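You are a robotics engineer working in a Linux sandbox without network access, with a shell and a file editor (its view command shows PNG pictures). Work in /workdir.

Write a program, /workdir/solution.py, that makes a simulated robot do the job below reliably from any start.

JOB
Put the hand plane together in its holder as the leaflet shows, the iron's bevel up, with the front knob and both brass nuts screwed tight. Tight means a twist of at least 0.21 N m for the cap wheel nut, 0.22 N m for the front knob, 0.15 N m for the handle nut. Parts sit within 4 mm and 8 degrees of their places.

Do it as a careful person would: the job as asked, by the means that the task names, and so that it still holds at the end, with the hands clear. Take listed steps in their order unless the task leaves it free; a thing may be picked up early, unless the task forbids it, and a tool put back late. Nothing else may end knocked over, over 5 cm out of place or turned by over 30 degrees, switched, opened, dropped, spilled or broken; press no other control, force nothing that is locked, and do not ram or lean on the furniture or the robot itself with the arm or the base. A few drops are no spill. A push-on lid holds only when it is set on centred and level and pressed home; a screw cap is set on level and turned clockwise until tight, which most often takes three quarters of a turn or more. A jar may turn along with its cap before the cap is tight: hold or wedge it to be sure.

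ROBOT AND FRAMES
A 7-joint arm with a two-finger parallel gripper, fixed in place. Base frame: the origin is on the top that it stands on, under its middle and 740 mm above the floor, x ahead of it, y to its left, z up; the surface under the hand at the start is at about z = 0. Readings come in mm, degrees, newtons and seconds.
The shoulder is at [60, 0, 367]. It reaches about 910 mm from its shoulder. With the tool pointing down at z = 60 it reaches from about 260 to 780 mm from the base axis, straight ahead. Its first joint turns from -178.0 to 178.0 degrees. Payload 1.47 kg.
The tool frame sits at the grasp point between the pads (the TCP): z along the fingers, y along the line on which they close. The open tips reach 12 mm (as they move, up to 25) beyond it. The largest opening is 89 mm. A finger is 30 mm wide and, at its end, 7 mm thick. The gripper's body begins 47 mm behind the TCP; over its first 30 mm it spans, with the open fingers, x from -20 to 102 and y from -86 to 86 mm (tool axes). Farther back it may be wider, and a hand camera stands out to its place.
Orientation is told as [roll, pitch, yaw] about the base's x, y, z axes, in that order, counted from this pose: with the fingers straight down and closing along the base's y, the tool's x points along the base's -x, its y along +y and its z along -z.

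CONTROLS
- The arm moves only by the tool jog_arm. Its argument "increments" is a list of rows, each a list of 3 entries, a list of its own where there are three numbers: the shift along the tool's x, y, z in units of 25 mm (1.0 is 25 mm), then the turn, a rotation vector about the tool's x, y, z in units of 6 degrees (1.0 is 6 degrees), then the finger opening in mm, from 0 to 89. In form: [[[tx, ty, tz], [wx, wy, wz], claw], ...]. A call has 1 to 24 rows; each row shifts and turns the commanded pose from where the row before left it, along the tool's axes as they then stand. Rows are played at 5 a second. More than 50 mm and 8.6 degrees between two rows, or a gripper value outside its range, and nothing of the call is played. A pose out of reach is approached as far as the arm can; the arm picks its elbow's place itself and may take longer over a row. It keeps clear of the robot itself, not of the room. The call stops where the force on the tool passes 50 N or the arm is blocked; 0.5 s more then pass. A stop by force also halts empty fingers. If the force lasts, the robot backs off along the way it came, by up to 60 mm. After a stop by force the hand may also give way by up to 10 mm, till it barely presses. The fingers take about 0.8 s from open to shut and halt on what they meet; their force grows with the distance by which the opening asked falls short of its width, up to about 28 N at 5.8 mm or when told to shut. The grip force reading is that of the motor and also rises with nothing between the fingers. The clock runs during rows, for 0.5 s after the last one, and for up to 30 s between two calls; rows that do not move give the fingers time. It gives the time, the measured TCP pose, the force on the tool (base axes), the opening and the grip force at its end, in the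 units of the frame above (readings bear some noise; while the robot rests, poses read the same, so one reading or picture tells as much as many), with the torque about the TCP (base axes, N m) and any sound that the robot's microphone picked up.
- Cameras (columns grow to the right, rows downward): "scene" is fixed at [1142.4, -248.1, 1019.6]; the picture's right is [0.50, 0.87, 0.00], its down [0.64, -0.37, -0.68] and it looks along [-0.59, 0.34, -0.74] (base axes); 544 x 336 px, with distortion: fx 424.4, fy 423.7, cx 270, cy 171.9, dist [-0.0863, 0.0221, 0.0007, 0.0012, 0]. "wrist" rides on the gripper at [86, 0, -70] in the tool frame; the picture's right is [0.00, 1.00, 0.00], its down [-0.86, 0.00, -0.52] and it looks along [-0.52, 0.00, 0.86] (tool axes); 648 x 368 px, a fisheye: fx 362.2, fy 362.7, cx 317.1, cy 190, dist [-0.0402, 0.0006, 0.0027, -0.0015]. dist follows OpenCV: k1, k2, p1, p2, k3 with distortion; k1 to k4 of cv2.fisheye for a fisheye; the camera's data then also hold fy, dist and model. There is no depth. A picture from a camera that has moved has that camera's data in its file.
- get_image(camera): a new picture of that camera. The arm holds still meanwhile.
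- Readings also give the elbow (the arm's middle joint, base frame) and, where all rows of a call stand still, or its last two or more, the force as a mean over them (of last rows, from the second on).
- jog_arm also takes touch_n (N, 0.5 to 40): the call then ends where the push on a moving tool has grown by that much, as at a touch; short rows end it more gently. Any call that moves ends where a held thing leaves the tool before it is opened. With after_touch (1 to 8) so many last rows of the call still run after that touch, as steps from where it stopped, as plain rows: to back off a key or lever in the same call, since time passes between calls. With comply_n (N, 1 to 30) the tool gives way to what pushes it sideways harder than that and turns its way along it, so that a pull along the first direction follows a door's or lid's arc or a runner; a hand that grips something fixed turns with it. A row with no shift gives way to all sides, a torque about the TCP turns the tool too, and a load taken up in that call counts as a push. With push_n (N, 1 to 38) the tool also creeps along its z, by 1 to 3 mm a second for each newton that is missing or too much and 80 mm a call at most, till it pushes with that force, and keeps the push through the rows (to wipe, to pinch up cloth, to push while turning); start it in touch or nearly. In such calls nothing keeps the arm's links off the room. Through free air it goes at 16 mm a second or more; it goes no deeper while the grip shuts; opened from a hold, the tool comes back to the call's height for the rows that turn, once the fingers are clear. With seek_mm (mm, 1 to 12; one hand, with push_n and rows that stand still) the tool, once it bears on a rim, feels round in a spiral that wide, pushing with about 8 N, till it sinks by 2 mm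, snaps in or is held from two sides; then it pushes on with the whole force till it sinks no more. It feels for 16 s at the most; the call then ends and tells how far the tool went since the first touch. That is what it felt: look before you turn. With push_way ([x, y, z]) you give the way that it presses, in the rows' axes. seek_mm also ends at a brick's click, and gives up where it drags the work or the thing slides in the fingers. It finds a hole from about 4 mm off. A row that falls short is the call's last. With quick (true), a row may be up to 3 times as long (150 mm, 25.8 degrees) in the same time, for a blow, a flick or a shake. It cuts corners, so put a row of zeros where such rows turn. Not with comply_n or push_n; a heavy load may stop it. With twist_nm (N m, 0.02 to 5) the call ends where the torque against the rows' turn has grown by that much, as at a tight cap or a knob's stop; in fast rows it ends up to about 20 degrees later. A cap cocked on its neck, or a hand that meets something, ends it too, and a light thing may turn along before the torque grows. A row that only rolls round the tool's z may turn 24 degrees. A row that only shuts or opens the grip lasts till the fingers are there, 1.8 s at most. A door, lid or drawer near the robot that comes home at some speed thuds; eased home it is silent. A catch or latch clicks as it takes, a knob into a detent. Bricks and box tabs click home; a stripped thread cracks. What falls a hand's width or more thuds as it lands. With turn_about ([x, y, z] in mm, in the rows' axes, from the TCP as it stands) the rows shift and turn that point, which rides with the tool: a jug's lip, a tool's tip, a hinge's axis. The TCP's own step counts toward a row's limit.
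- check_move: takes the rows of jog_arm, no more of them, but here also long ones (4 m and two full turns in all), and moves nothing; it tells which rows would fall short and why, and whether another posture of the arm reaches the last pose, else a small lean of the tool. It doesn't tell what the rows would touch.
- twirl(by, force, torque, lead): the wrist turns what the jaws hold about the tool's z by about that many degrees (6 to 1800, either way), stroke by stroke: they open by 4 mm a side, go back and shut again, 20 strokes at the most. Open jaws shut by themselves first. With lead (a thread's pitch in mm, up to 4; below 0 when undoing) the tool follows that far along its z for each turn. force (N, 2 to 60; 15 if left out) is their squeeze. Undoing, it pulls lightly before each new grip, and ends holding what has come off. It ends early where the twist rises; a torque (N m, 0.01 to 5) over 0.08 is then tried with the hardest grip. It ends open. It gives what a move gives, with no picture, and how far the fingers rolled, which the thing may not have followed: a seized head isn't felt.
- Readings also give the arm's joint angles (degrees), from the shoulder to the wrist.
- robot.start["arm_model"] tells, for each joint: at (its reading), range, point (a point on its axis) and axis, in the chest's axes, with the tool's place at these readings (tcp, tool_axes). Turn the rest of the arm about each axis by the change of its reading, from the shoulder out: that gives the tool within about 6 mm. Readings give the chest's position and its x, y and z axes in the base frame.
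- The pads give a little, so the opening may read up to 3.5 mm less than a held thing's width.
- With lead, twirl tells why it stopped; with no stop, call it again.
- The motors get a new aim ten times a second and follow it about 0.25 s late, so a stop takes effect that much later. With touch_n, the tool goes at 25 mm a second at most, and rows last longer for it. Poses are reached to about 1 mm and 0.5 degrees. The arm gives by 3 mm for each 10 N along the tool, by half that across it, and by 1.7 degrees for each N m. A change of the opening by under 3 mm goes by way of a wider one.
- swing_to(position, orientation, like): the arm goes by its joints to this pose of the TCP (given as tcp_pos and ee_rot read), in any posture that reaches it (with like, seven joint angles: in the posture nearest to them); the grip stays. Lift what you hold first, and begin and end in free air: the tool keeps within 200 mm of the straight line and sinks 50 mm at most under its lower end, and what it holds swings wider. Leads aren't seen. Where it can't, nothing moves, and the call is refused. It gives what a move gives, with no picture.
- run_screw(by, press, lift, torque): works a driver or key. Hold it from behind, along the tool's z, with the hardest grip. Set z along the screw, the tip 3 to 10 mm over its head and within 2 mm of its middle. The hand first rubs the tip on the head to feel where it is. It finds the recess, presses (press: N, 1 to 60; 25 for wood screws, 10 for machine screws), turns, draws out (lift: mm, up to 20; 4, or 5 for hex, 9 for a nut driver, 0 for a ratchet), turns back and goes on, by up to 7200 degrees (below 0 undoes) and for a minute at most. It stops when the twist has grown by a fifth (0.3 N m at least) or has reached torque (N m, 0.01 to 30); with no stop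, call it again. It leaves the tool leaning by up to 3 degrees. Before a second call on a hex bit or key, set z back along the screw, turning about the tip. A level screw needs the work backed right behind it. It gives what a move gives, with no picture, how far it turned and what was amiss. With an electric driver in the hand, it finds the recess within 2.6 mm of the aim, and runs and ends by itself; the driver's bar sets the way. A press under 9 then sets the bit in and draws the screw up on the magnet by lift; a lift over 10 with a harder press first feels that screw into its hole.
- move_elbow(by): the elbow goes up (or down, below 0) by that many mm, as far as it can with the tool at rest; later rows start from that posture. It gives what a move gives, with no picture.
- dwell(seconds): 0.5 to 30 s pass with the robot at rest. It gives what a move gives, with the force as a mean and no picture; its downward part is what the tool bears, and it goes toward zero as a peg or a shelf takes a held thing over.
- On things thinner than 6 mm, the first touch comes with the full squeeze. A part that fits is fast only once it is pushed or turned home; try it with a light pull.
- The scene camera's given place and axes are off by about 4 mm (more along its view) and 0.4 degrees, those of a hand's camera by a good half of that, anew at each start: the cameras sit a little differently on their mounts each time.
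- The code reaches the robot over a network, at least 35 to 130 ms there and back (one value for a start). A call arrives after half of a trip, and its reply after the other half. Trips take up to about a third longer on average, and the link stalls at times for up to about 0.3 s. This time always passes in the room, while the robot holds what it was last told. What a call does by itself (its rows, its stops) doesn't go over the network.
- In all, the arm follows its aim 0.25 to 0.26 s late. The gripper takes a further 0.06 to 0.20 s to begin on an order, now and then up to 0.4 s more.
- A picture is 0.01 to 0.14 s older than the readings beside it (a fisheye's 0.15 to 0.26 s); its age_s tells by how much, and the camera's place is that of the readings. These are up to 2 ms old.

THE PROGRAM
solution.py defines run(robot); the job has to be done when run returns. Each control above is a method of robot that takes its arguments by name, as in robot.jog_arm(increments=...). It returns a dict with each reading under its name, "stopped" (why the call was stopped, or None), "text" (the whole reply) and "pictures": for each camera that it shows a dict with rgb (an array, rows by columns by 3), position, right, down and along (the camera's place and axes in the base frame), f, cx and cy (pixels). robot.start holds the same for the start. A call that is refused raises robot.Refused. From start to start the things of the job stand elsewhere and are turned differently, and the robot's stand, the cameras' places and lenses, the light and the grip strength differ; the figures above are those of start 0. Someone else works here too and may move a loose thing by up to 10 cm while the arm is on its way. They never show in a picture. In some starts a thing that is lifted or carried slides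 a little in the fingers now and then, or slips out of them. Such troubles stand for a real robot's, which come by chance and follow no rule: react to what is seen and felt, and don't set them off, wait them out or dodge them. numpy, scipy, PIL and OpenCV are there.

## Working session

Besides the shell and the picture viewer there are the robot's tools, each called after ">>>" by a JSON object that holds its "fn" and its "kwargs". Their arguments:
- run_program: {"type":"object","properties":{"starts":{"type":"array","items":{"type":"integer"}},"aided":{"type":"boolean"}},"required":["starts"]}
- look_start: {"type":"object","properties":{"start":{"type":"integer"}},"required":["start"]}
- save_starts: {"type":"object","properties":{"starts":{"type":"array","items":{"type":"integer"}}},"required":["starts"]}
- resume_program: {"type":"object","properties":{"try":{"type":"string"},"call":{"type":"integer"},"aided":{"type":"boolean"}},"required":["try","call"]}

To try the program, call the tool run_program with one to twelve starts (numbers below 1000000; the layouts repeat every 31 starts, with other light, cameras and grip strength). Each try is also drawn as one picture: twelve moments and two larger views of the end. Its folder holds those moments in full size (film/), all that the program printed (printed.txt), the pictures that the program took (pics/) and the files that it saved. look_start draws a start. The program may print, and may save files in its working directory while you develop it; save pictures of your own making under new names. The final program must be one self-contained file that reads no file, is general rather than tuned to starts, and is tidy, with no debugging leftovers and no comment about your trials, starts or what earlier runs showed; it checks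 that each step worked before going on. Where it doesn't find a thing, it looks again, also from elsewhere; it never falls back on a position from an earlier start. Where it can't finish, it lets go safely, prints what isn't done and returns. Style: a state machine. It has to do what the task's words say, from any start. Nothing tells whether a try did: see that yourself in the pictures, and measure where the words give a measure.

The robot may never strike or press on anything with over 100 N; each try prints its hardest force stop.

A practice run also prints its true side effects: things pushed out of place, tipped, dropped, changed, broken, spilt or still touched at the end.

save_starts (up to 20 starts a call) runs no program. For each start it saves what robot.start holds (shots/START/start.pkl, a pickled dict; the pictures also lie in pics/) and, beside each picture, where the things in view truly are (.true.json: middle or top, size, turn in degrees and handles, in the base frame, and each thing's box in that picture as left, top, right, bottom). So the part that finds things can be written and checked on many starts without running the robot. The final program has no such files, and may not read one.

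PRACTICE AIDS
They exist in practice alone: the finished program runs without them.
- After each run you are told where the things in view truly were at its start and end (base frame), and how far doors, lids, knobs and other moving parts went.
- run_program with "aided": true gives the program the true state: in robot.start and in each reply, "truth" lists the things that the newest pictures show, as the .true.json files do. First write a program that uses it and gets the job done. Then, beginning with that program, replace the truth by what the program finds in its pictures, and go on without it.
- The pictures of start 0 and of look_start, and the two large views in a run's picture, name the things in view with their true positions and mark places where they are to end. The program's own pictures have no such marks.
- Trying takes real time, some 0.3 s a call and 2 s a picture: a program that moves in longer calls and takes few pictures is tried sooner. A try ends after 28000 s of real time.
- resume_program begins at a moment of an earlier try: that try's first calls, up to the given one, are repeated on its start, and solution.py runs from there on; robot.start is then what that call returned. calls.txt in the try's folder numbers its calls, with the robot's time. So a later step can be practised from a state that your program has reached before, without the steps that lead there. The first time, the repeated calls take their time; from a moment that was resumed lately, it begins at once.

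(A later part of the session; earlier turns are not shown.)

```bash
cd /workdir; ls; ls dev; wc -l dev/m*.py; ls tries 2>/dev/null | tail -20
```

```text
dev
dev_v1
dev_v2
dev_v3
pics
runs
shots
solution.py
start0
ba.py
base0.py
build.py
cal005.pkl
cam.py
dig.sh
e1.py
e10.py
e11.py
e12.py
e13.py
e2.py
e3.py
e4.py
e5.py
e6.py
e7.py
e8.py
e9.py
ed.py
fit1.py
fit2.py
fit3.py
fit4.py
lib.py
m1_geom.py
m2_parts.py
m3_vision.py
m4_plan.py
m5_arm.py
m6_job.py
m9_debug.py
rep.sh
sh.py
shape.py
t10.py
t11.py
t12.py
t13.py
t14.py
t15.py
t16.py
t17.py
t2.py
t3.py
t5.py
t6.py
t7.py
t8.py
t9.py
t_plan.py
truth.py
x1.py
x2.py
x3.py
   119 dev/m1_geom.py
   225 dev/m2_parts.py
   539 dev/m3_vision.py
   298 dev/m4_plan.py
    92 dev/m5_arm.py
   571 dev/m6_job.py
   139 dev/m9_debug.py
  1983 total
```

```bash
cd /workdir/dev; cat m5_arm.py
```

```text
# ---------------------------------------------------------------- moving

class Arm:
    """The arm and its hand; `aim` is the pose that it was last told to take."""

    def __init__(self, robot):
        self.robot, self.now, self.mount = robot, robot.start, NOMINAL_MOUNT
        self.aim, self.claw, self.control = self.tool, 89.0, None

    @property
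    def tool(self):
        return frame(self.now["tcp_pos"], *self.now["ee_rot"][::-1]) @ DOWN

    @property
    def joints(self):
        """The joint angles; of the two sets that give the arm its shape, the one with the third near zero."""
        q = np.array(self.now["joint angles"], float)
        return q if abs(q[2]) < 90 else np.r_[wrap(q[0] + 180), -q[1], wrap(q[2] + 180), q[3:]]

    @property
    def width(self):
        return self.now["gripper_width"]

    def call(self, control, **arguments):
        """Runs a control after which the arm holds the pose that it has reached."""
        self.now = getattr(self.robot, control)(**arguments)
        self.aim, self.control = self.tool, control
        return self.now["stopped"]

    def play(self, poses, still=0, **options):
        """Goes through the poses, with a pause at each sharp corner. Returns why it stopped, or None."""
        steps, last, before = [], self.aim, np.zeros(3)
        for pose in poses:
            shift = pose[:3, 3] - last[:3, 3]
            if min(norm(shift), norm(before)) > 12 and shift @ before < 0.7 * norm(shift) * norm(before):
                steps.append(np.zeros(6))
            steps.append(untwist(inv(last) @ pose))
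            last, before = pose, shift
        rows = [[(s[:3] / 25).tolist(), (s[3:] / 6).tolist(), float(self.claw)] for s in steps + [np.zeros(6)] * still]
        for first in range(0, len(rows), 24):
            if self.call("jog_arm", increments=rows[first:first + 24], **options):
                return self.now["stopped"]
        self.aim = last
        return None

    def line(self, goal, step=25.0, still=0, **options):
        """Goes straight to a pose in rows no longer than `step`."""
        shift, turn = goal[:3, 3] - self.aim[:3, 3], untwist(inv(self.aim) @ goal)[3:]
        n = int(max(1, np.ceil(norm(shift) / step), np.ceil(norm(turn) / 6)))
        poses = [moved_to(self.aim @ twist(np.r_[0, 0, 0, turn * u]), self.aim[:3, 3] + shift * u)
                 for u in np.arange(1, n + 1) / n]
        return self.play(poses, still, **options)

    def reaches(self, goal):
        """Whether the robot would go straight to a pose."""
        step = untwist(inv(self.aim) @ goal)
        row = [(step[:3] / 25).tolist(), (step[3:] / 6).tolist(), float(self.claw)]
        return "fall short" not in self.robot.check_move(increments=[row])["text"]

    def settle(self, goal, within=(0.4, 0.4, 0.8), tries=6):
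        """Corrects the aim by the readings until the tool is that near to a pose."""
        for _ in range(tries):
            error = untwist(inv(self.tool) @ goal)
            if np.all(np.abs(error[:3]) <= within) and norm(error[3:]) < 0.3:
                break
            self.aim = moved_to(self.tool, self.tool[:3, 3] + 0.2 * (goal[:3, 3] - self.tool[:3, 3]))
            self.line(goal, still=1)
        self.aim = goal

    def close_in(self, poses):
        """Goes through the poses, and corrects the aim by the mean error of the readings at them."""
        for count, pose in enumerate(poses, 1):
            if self.line(pose, 10, still=int(count == 1), touch_n=15):
                return
            self.aim = pose @ twist(untwist(inv(pose) @ self.tool) / count)

    def grip(self, opening, still=1):
        self.claw = opening
        self.play([], still)

    def look(self):
        picture = self.robot.get_image(camera="wrist")["pictures"]["wrist"]
        return View(picture, self.tool, self.mount, self.width)


def camera_pose(target, yaw, elevation, distance):
    """The tool's pose at which the wrist camera looks down at a point from that angle and distance."""
    tool = frame(yaw=yaw, pitch=elevation - 58.85) @ DOWN
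    camera = tool @ NOMINAL_MOUNT
    return moved_to(tool, np.asarray(target) - camera[:3, 2] * distance - camera[:3, 3])
```

```bash
cd /workdir/dev; cat m6_job.py
```

```text
# ---------------------------------------------------------------- the job

SETBACKS_PER_PART, APPROACHES_PER_PART = 12, 30
SEARCH_OFFSETS = np.vstack([np.zeros((1, 3)), ring((0, 0, 0), 0.9, n=6)[[0, 3, 1, 4, 2, 5]], ring((0, 0, 0), 1.8, n=8)])
SWEEPS = ((0, -90, (400, 450)), (-60, -200, (330, 400)), (60, 20, (330, 400)))


def bearing(point):
    return np.degrees(np.arctan2(point[1], point[0] - SHOULDER[0]))


class Job:
    """The state machine. Each state is a method that returns the next state, or raises Trouble."""

    def __init__(self, robot):
        self.robot, self.arm, self.world = robot, Arm(robot), World(Chain(robot.start))
        self.views, self.record = [], []
        self.begin_part()

    def begin_part(self):
        self.grasp = self.hold = None
        self.failed, self.setbacks, self.approaches = [], 0, 0
        self.stood, self.tight, self.thread_left, self.axis = True, False, THREAD_LENGTH, Z

    @property
    def part(self):
        return PARTS[len(self.world.fitted)]

    @property
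    def seat(self):
        return self.world.plane @ self.part.seat

    @property
    def held(self):
        """The held part's pose in the tool's frame, or None."""
        return self.hold and self.hold.pose

    def run(self, state):
        while state:
            try:
                state = state()
            except Exception as trouble:
                print(f"{self.part.name}: {trouble}")
                self.setbacks += 1
                if self.setbacks <= SETBACKS_PER_PART:
                    state = self.recover
                else:
                    state = None if state == self.give_up else self.give_up
        left = [part.name for part in PARTS if part not in self.world.fitted]
        print("Not fitted: " + ", ".join(left) if left else "The plane is assembled.")

    # -- ways and views

    def cloud(self):
        """Points on the hand and on what it holds, in the tool's frame."""
        points = hand_points(round(self.arm.width))
        return points if self.held is None else np.vstack([points, apply(self.held, self.part.cloud)])

    def unwind(self):
        """Turns a twisted wrist back, high over the bench and nearly straight so that the hand swings little."""
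        arm, way = self.arm, bearing(apply(self.world.holder, (0, -150, 0)))
        high = apply(frame((SHOULDER[0], 0, 0), way), (400, 0, 400))
        arm.aim = arm.tool
        if arm.line(raised(arm.tool, max(300 - arm.tool[2, 3], 0))) or arm.line(moved_to(arm.tool, high), still=2):
            raise Trouble(f"the arm was stopped on its way ({arm.now['stopped']})")
        *upper, roll, bend, spin = arm.now["joint angles"]
        for wrist in ((roll, np.copysign(12, bend), spin), (0, 12, np.clip(wrap(spin + roll), -150, 150))):
            q = np.r_[upper, wrist]
            tool = self.world.chain.forward(q)[0] @ DOWN
            arm.call("swing_to", position=tool[:3, 3].tolist(), like=q.tolist(),
                     orientation=Rotation.from_matrix(tool[:3, :3]).as_euler("xyz", degrees=True).tolist())
            note("unwound", arm.now["joint angles"], arm.now["stopped"])

    def travel(self, goal, opening=None):
        """Goes to a pose by a free way. Returns False if there is none."""
        arm, world = self.arm, self.world
        if arm.control in (None, "jog_arm") and world.clearance(apply(arm.tool, self.cloud())) > 10:
            if abs(arm.joints[4]) > 100 and world.holder is not None:
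                self.unwind()
            elif abs(np.prod(np.sin(np.radians(arm.joints[1:3])))) > 0.2:
                arm.call("move_elbow", by=200)
        cloud = self.cloud() if opening is None else np.vstack([self.cloud(), hand_points(opening)])
        way = world.route(arm.tool, arm.joints, goal, cloud, self.hold is not None)
        if way is None:
            return False
        arm.aim, arm.claw = arm.tool, arm.claw if opening is None else opening
        if arm.play(way[1::2] or way, still=2):
            raise Trouble(f"the arm was stopped on its way ({arm.now['stopped']})")
        if norm(untwist(inv(goal) @ arm.tool)) > 8:
            raise Trouble("the arm did not get where it was sent")
        return True

    def look_at(self, target, yaws, elevations, distances):
        """A picture of a point from the first of these places that the arm gets to, in a list."""
        for distance, elevation, yaw in itertools.product(distances, elevations, yaws):
            pose = camera_pose(target, yaw, elevation, distance)
            if self.world.posture(pose, hand_points(89), 20) is not None and self.travel(pose, 89):
                return [self.arm.look()]
        return []

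    def look_down(self, target, distances, turn=0):
        return self.look_at(target, bearing(target) + turn + np.array([0, 40, -40, 90, -90]), (75, 60, 90, 50), distances)

    def sweep(self, turn, y, distances):
        """Pictures along the whole bench."""
        targets = [apply(self.world.holder, (x, y, 0)) for x in (-290, 0, 290)]
        targets.sort(key=lambda t: norm(t - self.arm.tool[:3, 3]))
        return [view for target in targets for view in self.look_down(target, distances, turn)]

    def picture_plane(self):
        """New pictures from the places of the last record of the plane, each linked to its earlier one."""
        views = []
        for before in sorted(self.record, key=lambda v: norm((v.tool - self.arm.tool)[:3, 3])):
            if self.travel(before.tool, 89):
                self.arm.settle(before.tool, 1.0, 2)
                views.append(self.arm.look())
                views[-1].before = before
        return views

    def take_stock(self, views, least):
        """Notes where loose parts stand in these views. Returns those that were seen."""
        world, found = self.world, {}
        wanted = [part for part in PARTS if part not in world.fitted]
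        seen = sorted((s for view in views for s in sightings(view, world, wanted)), key=lambda s: -s[0])
        for score, part, pose in seen:
            if (part not in found and score > (least if part is self.part else max(least, 0.7 * (part in world.loose)))
                    and all(norm((pose - other)[:2, 3]) > 22 for other in found.values())):
                found[part] = pose
        note("stock", *["%s %.2f%s" % (p.name, k, "" if p in found and found[p] is q else "-") for k, p, q in seen if k > 0.5][:14])
        world.loose.update(found)
        if IRON in found and world.rest is None:
            world.rest = raised(found[IRON], -REST_HEIGHT)
        return found

    # -- finding things

    def find_holder(self):
        arm, world = self.arm, self.world
        here = arm.tool[:3, 3]
        arm.line(moved_to(arm.tool, (*here[:2], max(here[2], 350))), 45)
        views = [View(self.robot.get_image(camera="scene")["pictures"]["scene"])]
        for turn in (np.clip(bearing(here), -15, 30), -35, 50):
            self.travel(tool_pose(apply(frame((SHOULDER[0], 0, 0), turn), (330, 0, 380)), turn))
            views.append(arm.look())
            holder, score = match_plan(views, 12, HOLDER_PLAN, (450, 50), 420, range(0, 180, 3))
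            note("holder", score)
            if score > 0.75:
                break
        else:
            raise Trouble("the holder is not to be seen")
        holder = match_plan(views, 12, HOLDER_PLAN, holder[:2, 3], 24, heading(holder) + np.arange(-4, 4.1), 2.0)[0]
        if apply(inv(holder), (0, 0, 0))[1] > 0:
            holder = holder @ frame(yaw=180)
        world.holder = world.plane = holder
        world.leaflet, score = match_plan(views, 0, LEAFLET_PLAN, apply(holder, (-30, 110, 0)), 160,
                                          heading(holder) + np.arange(-14, 15, 2))
        note("leaflet", score, untwist(inv(holder) @ world.leaflet))
        self.views = views[1:]
        return self.survey

    def survey(self):
        """Looks over the whole bench, from other sides too while a part is missing."""
        views, self.views = self.views, []
        for sweep in SWEEPS:
            views += self.sweep(*sweep)
            if len(self.take_stock(views, 0.6)) == len(PARTS):
                break
        return self.calibrate

    def calibrate(self):
        """Measures the holder's place and the camera's seat on the hand, and makes a first record of the plane."""
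        arm, world, views, record = self.arm, self.world, [], []
        for x, turn, elevations, distances in ((-125, 90, (60, 70), (190, 230)), (-125, 0, (65, 75), (190, 230)),
                                               (125, 0, (75, 65), (260, 290)), (125, 90, (60, 70), (260, 290)),
                                               (125, 180, (65, 75), (260, 290)), (-125, 180, (75, 65), (190, 230))):
            yaws = heading(world.holder) + turn + np.array([0, 25, -25])
            views += self.look_at(apply(world.holder, (x, 0, 14)), yaws, elevations, distances)
        for turn, elevations in ((135, (55, 65)), (90, (80, 70)), (45, (55, 65))):
            yaws = heading(world.holder) + turn + np.array([0, 15, -15, 30, -30])
            record += self.look_at(apply(world.holder, (0, 0, 30)), yaws, elevations, (320, 360))
        holder, mount = world.holder, arm.mount
        for reach in (10, 4, 2):
            holder, mount, count = calibrate(views + record, holder, mount, reach)
        note("calibrated", len(views), len(record), count, untwist(inv(NOMINAL_MOUNT) @ mount), holder[:2, 3], heading(holder))
        if count < 10:
            raise Trouble("the holder's screws are not to be seen")
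        world.holder, arm.mount, self.record = holder, mount, record
        note("studs", stud_contrast(views, holder), stud_contrast(views, holder @ frame(yaw=180)))
        world.plane = max((holder, holder @ frame(yaw=180)), key=lambda plane: stud_contrast(views, plane))
        return self.size_up

    def search(self):
        """Looks for the part round the place where it was last, then on the plane, then all over the bench."""
        world, tried = self.world, []
        last = world.loose.pop(self.part, self.arm.tool)[:3, 3] * (1, 1, 0)
        near_plane = PLANE.distance(world.plane, last[None])[0] < 60
        looks = [lambda: self.look_down(last, (330, 380, 430)), self.picture_plane][::-1 if near_plane else 1]
        for look in looks + [functools.partial(self.sweep, *sweep) for sweep in SWEEPS]:
            views = look()
            for spot in sorted(clues(views, world, self.part), key=lambda s: norm(s - last)):
                if all(norm(spot - other) > 35 for other in tried):
                    tried.append(spot)
                    if self.examine(spot, [view for view in views if view.before]):
                        return self.resume
        world.loose.clear()
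        self.take_stock(views, 0.6)
        raise Trouble("it is not to be seen")

    def examine(self, spot, plane_views):
        """Looks at a spot from all round. Returns whether the part is there, and notes how it lies."""
        world, part, views = self.world, self.part, []
        note("examine", spot)
        if PLANE.distance(world.plane, spot[None])[0] < part.size / 2 + 15:
            views = list(plane_views) or self.picture_plane()
        for turn in (-100, 20, 140):
            views += self.look_at(spot, bearing(spot) + turn + np.array([0, 30, -30, 60, -60, 100, -100]),
                                  (58, 68, 48, 38), part.size + np.array([190, 250]))
        score, pose = find_pose(views, world, part, spot)
        note("found", score, *[v.index for v in views])
        if score < 0.5:
            return False
        note(*[show(view, part, pose) for view in views][:0])
        if part is HANDLE_NUT and pose[:3, 2] @ self.axis < 0:
            pose = pose @ NUT_REVERSED
        self.axis = pose[:3, 2]
        if world.stands(part, pose):
            pose = frame((*pose[:2, 3], world.height_of(part, pose[:3, 3])), heading(pose))
        world.loose[part] = pose
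        return True

    def in_seat(self, pose, above=0.0):
        """Whether the part at this pose is in its seat, or at most that far straight above it."""
        off = apply(pose, self.part.middle) - apply(self.seat, self.part.middle)
        return norm(off - np.clip(off[2], 0, above) * Z) < 2.5 and angle_between(self.part, pose, self.seat) < 6

    def resume(self):
        """Goes on according to where the part was found."""
        pose = self.world.loose[self.part]
        if self.in_seat(pose) and (self.tight or not self.part.round):
            self.views = self.picture_plane()
            return self.book
        return self.regrip if self.part.round and self.in_seat(pose, THREAD_LENGTH) else self.approach

    # -- taking a part

    def choose_grasp(self, pose):
        """The grasps that the hand gets to, the best first. Fetches like those that failed are left out."""
        world, part, yaw = self.world, self.part, split_turn(self.arm.tool)[1]
        if world.stands(part, pose):
            fitting = sorted(part.grasps, key=lambda g: g.cost + abs(wrap(split_turn(pose @ g.tool)[1] - yaw)) / 400)
            yield from (grasp for grasp in fitting if can_pick(world, part, pose, grasp))
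        others = [grasp for grasp in fetches(part, pose)
                  if all(norm(untwist(inv(tool) @ pose @ grasp.tool)) > 18 for tool in self.failed)]
        for margin in (3, 1):
            yield from (grasp for grasp in others if can_pick(world, part, pose, grasp, margin))

    def size_up(self):
        """Sees from both sides which way round a standing part is."""
        world, part, views = self.world, self.part, []
        if part not in world.loose:
            return self.search
        if part.round:
            return self.approach
        pose = world.loose[part]
        for side in (90, -90):
            views += self.look_at(apply(pose, part.middle), heading(pose) + side + np.array([0, 25, -25, 50, -50]),
                                  (65, 55, 78), part.size + np.array([110, 160]))
        return self.approach if part in self.take_stock(views, 0.6) else self.search

    def approach(self):
        """Goes over the part and sees that it is still there."""
        arm, world, part = self.arm, self.world, self.part
        self.approaches += 1
        if self.approaches > APPROACHES_PER_PART:
            return self.give_up
        pose = world.loose[part]
        for grasp in itertools.islice(self.choose_grasp(pose), 8):
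            tool = pose @ grasp.tool
            if any(self.travel(hover_over(tool, h), grasp.opening) for h in (100, 70)) and arm.reaches(tool):
                break
        else:
            return self.nudge
        self.grasp, self.stood = grasp, world.stands(part, pose)
        note("grasp", grasp in part.grasps, "w", grasp.width, "lean", tilt_of(pose @ grasp.tool @ DOWN), "cost", grasp.cost, "stood", self.stood)
        if not self.stood:
            return self.pick
        seen = self.take_stock([view := arm.look()], 0.5).get(part)
        if seen is None:
            return self.search
        turn = 0 if part.round else wrap(2 * (heading(seen) - heading(pose))) / 2
        if norm((seen - pose)[:3, 3]) > 12 or abs(turn) > 12:
            return self.size_up
        self.locate(view, frame(seen[:3, 3], heading(pose) + turn))
        return self.pick

    def nudge(self):
        """Pushes a part that the fingers cannot take towards open room."""
        arm, world, part = self.arm, self.world, self.part
        for first, last in itertools.islice(pushes(world, part, world.loose[part]), 8):
            if self.travel(raised(first, 50), 0):
                break
        else:
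            raise Trouble("the hand does not get to it")
        note("push", apply(inv(world.plane), first[:3, 3]), apply(inv(world.plane), last[:3, 3]))
        if arm.line(first, 5, touch_n=4):
            raise Trouble("the fingers met something on the way to it")
        arm.line(last, 3, touch_n=6)
        self.failed.clear()
        self.lift()
        return self.search

    def locate(self, view, pose):
        """Refines the part's place and heading on a close picture."""
        part, level = self.part, frame(pose[:3, 3])
        lying = inv(level) @ pose
        pieces, marks = ([apply(lying, points) for points in group] for group in (part.pieces, part.marks))
        spread = bench_spread(part) if self.stood else (0.5, 0.5, 0, 0, 0, 1)
        away = np.cross(view.pose[:3, 0], Z)
        starts = [frame(away / norm(away) * shift) @ level for shift in ((0, -3, 3, -6, 6) if self.stood else (0,))]
        fits = [fit_edges([view], pieces, marks, start, spread, (3, 2, 2), on_mat=self.stood) for start in starts]
        level, share = max(fits, key=lambda fit: fit[1])
        note("located", level[:2, 3], heading(level @ lying), share)
        show(view, part, level @ lying)
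        if share < (0.35 if self.stood else 0.2):
            raise Trouble("it does not lie where it was seen")
        self.world.loose[part] = level @ lying

    def pick(self):
        arm, world, part, grasp = self.arm, self.world, self.part, self.grasp
        arm.line(hover_over(world.loose[part] @ grasp.tool, 45), still=2)
        self.locate(arm.look(), world.loose[part])
        tool = world.loose[part] @ grasp.tool
        self.failed.append(tool)
        if not arm.line(hover_over(tool, 2), 8, touch_n=4):
            arm.line(tool, still=1)
            arm.settle(tool, (0.6, 1.0, 0.5))
        if norm((arm.tool - tool)[:3, 3]) > 5:
            note("short", untwist(inv(tool) @ arm.tool), arm.now["contact_force"])
            raise Trouble("the fingers did not get to it")
        arm.grip(0, 2)
        note("gripped", arm.width, arm.now["grip_force"], arm.now["contact_force"], untwist(inv(tool) @ arm.tool))
        if arm.width < 1.5 or abs(arm.width - grasp.width) > (3 if grasp in part.grasps else 7):
            raise Trouble("the fingers did not close on it")
        self.hold = Hold(arm.look(), part, twist(untwist(inv(arm.tool) @ tool) * (1, 0, 1, 0, 1, 0)) @ inv(grasp.tool))
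        self.tight = False
        del world.loose[part]
        self.lift()
        self.failed.clear()
        note("lifted", arm.width, arm.now["contact_force"])
        return self.carry if grasp in part.grasps else self.put_down

    def lift(self):
        """Raises the hand, straight up if it can, until it and what it holds are clear."""
        arm, world = self.arm, self.world
        for _ in range(6):
            points = apply(arm.tool, self.cloud())
            if world.clearance(points) > 12 and points[:, 2].min() > 40:
                return
            ways = [raised(arm.tool, 45), raised(hover_over(arm.tool, 30), 20), hover_over(arm.tool, 45)]
            least = min(world.clearance(points) - 1, 5)
            goal = next((w for w in ways if world.posture(w, self.cloud(), least) is not None), ways[0])
            arm.aim = arm.tool
            if arm.line(goal, 5, touch_n=12):
                raise Trouble(f"the hand was stopped in lifting ({arm.now['stopped']})")

    def check_hold(self):
        """Sees how the part lies in the fingers now. Returns how sure that is, about 1 at best."""
        if self.arm.width < 1.5:
            raise Trouble("it has slipped out of the fingers")
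        view = self.arm.look()
        match = self.hold.follow(view)
        note("hold", self.hold.tipped, self.hold.slid, "match", match, "width", self.arm.width, "gap", self.gap())
        show(view, self.part, view.tool @ self.hold.pose)
        return match

    def release_poses(self):
        """The tool's poses for setting the held part on open mat, where it can be taken afresh."""
        world, part, here = self.world, self.part, self.arm.tool
        costs, turns = releases(part, self.held, self.grasp)
        spots = apply(world.holder, [(x, y, 0) for x in range(-330, 331, 30) for y in range(-360, -109, 25)])
        spots = spots[np.abs(norm(spots[:, :2] - SHOULDER[:2]) - 480) < 140]
        room = np.array([world.clearance(spot[None] + 10 * Z) for spot in spots]) - part.size / 2
        order = norm(spots - here[:3, 3]) / 4 + np.abs(norm(spots[:, :2] - SHOULDER[:2]) - 480) / 3 - np.minimum(room, 80)
        spots = [spots[i] for i in np.argsort(order) if room[i] > 30][:40]
        for turn in turns[np.argsort(costs)[[0, 2, 6, 15, 40]]]:
            for spot, swing in itertools.product(spots, (0, 30, -30, 60, -60, 90, -90, 135, -135, 180)):
                tool = frame(spot, split_turn(here)[1] - split_turn(turn)[1] + swing) @ turn
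                pose = frame((*(tool @ self.held)[:2, 3], 0), heading(tool @ self.held))
                if (world.posture(raised(tool, 3), hand_points(self.grasp.opening), 8) is not None
                        and (tilt_of(tool @ self.held) > 20
                             or any(can_pick(world, part, pose, g) for g in part.grasps[:None if part.round else 1]))):
                    yield tool

    def put_down(self):
        """Sets the part down as nearly upright as the hand can."""
        arm, world, part = self.arm, self.world, self.part
        self.check_hold()
        for tool in itertools.islice(self.release_poses(), 30):
            if self.travel(raised(tool, 30)):
                break
        else:
            raise Trouble("there is no room to set it down")
        if not arm.line(raised(tool, 6), 5, touch_n=4):
            arm.line(raised(tool, -4), 2, touch_n=3)
        pose = arm.tool @ self.held
        self.axis = pose[:3, 2]
        note("put down", untwist(inv(tool) @ arm.tool), "tilt", tilt_of(pose), "low", apply(pose, part.corners)[:, 2].min())
        for opening in (min(arm.width + 4, 89), self.grasp.opening):
            arm.grip(opening, 2)
        self.hold = None
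        arm.line(hover_over(arm.tool, 40), 8)
        self.lift()
        world.loose[part] = frame((*pose[:2, 3], 0), heading(pose))
        return self.size_up if self.stood and tilt_of(pose) < 15 else self.search

    # -- fitting a part

    def seat_tool(self, gap, offset=(0, 0, 0)):
        """The tool's pose with the held part that far over its seat."""
        seat = frame(offset) @ raised(self.seat, gap)
        if self.part.round:
            seat = frame(seat[:3, 3], heading(self.world.holder) + 90 - split_turn(inv(self.held))[1])
        return seat @ inv(self.held)

    def gap(self):
        """How far the held part's nose is over its seat."""
        return (apply(self.arm.tool @ self.held, self.part.nose) - apply(self.seat, self.part.nose))[2]

    def carry(self):
        hover = self.seat_tool(self.part.rims[0] + 14)
        while self.world.clearance(apply(hover, self.cloud())) < 10 and hover[2, 3] < 400:
            hover = raised(hover, 5)
        if not self.travel(hover):
            raise Trouble("there is no way to its seat")
        return self.insert

    def lower(self, offset):
        """Lowers the held part slowly past each rim. Returns whether it got to its seat or thread."""
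        arm, part = self.arm, self.part
        end = THREAD_LENGTH * part.round
        for rim in part.rims:
            for _ in range(3):
                if self.gap() < rim + 2.5 or not arm.line(self.seat_tool(rim + 1.5, offset), 4, touch_n=12):
                    break
            arm.line(self.seat_tool(rim - 4, offset), 0.5, touch_n=15)
            note("rim", rim, (apply(inv(self.world.plane) @ arm.tool @ self.held, part.nose) - apply(part.seat, part.nose)), arm.now["contact_force"])
            self.check_hold()
            if self.gap() > max(rim - 2, end + 1.2):
                return False
        if self.gap() > end + 1:
            arm.line(self.seat_tool(end, offset), 1.5, touch_n=10)
            note("end", (apply(inv(self.world.plane) @ arm.tool @ self.held, part.nose) - apply(part.seat, part.nose)), arm.now["contact_force"])
            self.check_hold()
        return self.gap() < end + 2.5

    def feel_thread(self, offset):
        """Presses the handle nut lightly on its thread. If it slides past, it is upside down."""
        self.arm.line(self.seat_tool(THREAD_LENGTH - 5, offset), 0.5, touch_n=5)
        self.check_hold()
        if self.gap() < THREAD_LENGTH - 2.5:
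            self.hold = Hold(self.arm.look(), self.part, self.held @ NUT_REVERSED)
            raise Trouble("it is upside down")

    def insert(self):
        """Puts the part into its seat; where it catches, lifts it and tries a little aside."""
        arm, part = self.arm, self.part
        if self.check_hold() < 0.55 or abs(arm.width - self.grasp.width) > 4:
            raise Trouble("it has shifted in the fingers")
        for offset in SEARCH_OFFSETS:
            arm.close_in([self.seat_tool(part.rims[0] + height, offset) for height in (9, 7, 5, 3.5, 2)])
            if self.lower(offset):
                self.thread_left, self.axis = THREAD_LENGTH, Z
                if part is HANDLE_NUT:
                    self.feel_thread(offset)
                return self.tighten if part.round else self.release
            arm.line(raised(arm.aim, part.rims[0] + 6 - self.gap()), 5)
            self.check_hold()
            if abs(self.hold.tipped) > 9 or abs(self.hold.slid) > 2:
                raise Trouble("it has shifted in the fingers")
        raise Trouble("it does not go into its seat")

    def regrip(self):
        """Brings the open fingers round a part that sits on its thread."""
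        arm, part = self.arm, self.part
        self.grasp = part.grasps[0]
        self.thread_left = np.clip((self.world.loose[part] - self.seat)[2, 3], 0, THREAD_LENGTH)
        tool = tool_pose((self.seat @ self.grasp.tool)[:3, 3] + self.thread_left * Z, heading(self.world.holder) + 90)
        if not self.travel(raised(tool, 60), self.grasp.opening):
            raise Trouble("there is no way to its seat")
        if arm.line(tool, 5, touch_n=6):
            raise Trouble("the fingers met something on the way to it")
        arm.settle(tool)
        return self.tighten

    def tighten(self):
        """Screws the part down until the twist rises, then a little harder."""
        arm, part, turned = self.arm, self.part, 0.0
        self.hold, self.world.loose[part] = None, self.seat
        while turned < 360 * (THREAD_LENGTH / THREAD_PITCH + 2):
            stopped = arm.call("twirl", by=1800 if turned else 200, force=15, torque=1.2 * part.torque, lead=THREAD_PITCH)
            turned += max(arm.now["fingers rolled"], 60)
            arm.claw = arm.width
            left = max(self.thread_left - turned / 360 * THREAD_PITCH, 0)
            arm.settle(tool_pose((self.seat @ part.grasps[0].tool)[:3, 3] + left * Z, split_turn(arm.tool)[1]))
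            if stopped and "twist" in stopped:
                arm.call("twirl", by=40, force=15, torque=1.5 * part.torque, lead=THREAD_PITCH)
                note("turned", turned)
                self.tight = True
                return self.release
        self.axis = -self.axis
        raise Trouble("it does not get tight")

    def release(self):
        arm = self.arm
        arm.grip(max(self.grasp.width + 10, arm.width), 2)
        self.hold, self.world.loose[self.part] = None, self.seat
        arm.line(raised(arm.tool, 50), 12)
        return self.inspect

    def inspect(self):
        """Sees that the part is in its seat."""
        part, self.views = self.part, self.picture_plane()
        pose, share = fit_edges(self.views, part.pieces, part.marks, self.seat,
                                (2, 2, 2, 2, 2, 0 if part.round else 2), (4, 3, 2), on_mat=False)
        note("seated", untwist(inv(self.seat) @ pose), share, len(self.views))
        note(*[show(view, part, pose) for view in self.views][:0])
        if share < 0.5 or not self.in_seat(pose):
            raise Trouble("it is not seen in its seat")
        return self.book

    def book(self):
        """Counts the part as fitted, and keeps the last pictures as the new record of the plane."""
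        world = self.world
        for view in self.views:
            self.record[self.record.index(view.before)], view.before = view, None
        del world.loose[self.part]
        world.fitted.append(self.part)
        self.begin_part()
        return self.size_up if len(world.fitted) < len(PARTS) else None

    # -- when a step has failed

    def recover(self):
        """Gets clear, sets down what is still held, and looks for the part again."""
        arm = self.arm
        arm.aim = arm.tool
        arm.play([], 2)
        if self.hold is None or arm.width < 1.5:
            self.hold = None
            arm.grip(min(max(arm.width + 10, arm.claw), 89), 2)
        self.lift()
        if self.hold:
            return self.put_down
        return self.search if self.record else self.find_holder

    def give_up(self):
        """Sets down what is held, lets go and gets clear."""
        arm = self.arm
        if self.hold and arm.width > 1.5:
            try:
                self.put_down()
            except Trouble:
                arm.line(moved_to(arm.tool, arm.tool[:3, 3] * (1, 1, 0)), 5, touch_n=3)
        self.hold = None
        arm.grip(min(arm.width + 15, 89), 2)
        self.lift()


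def run(robot):
    job = Job(robot)
    job.run(job.find_holder)
```

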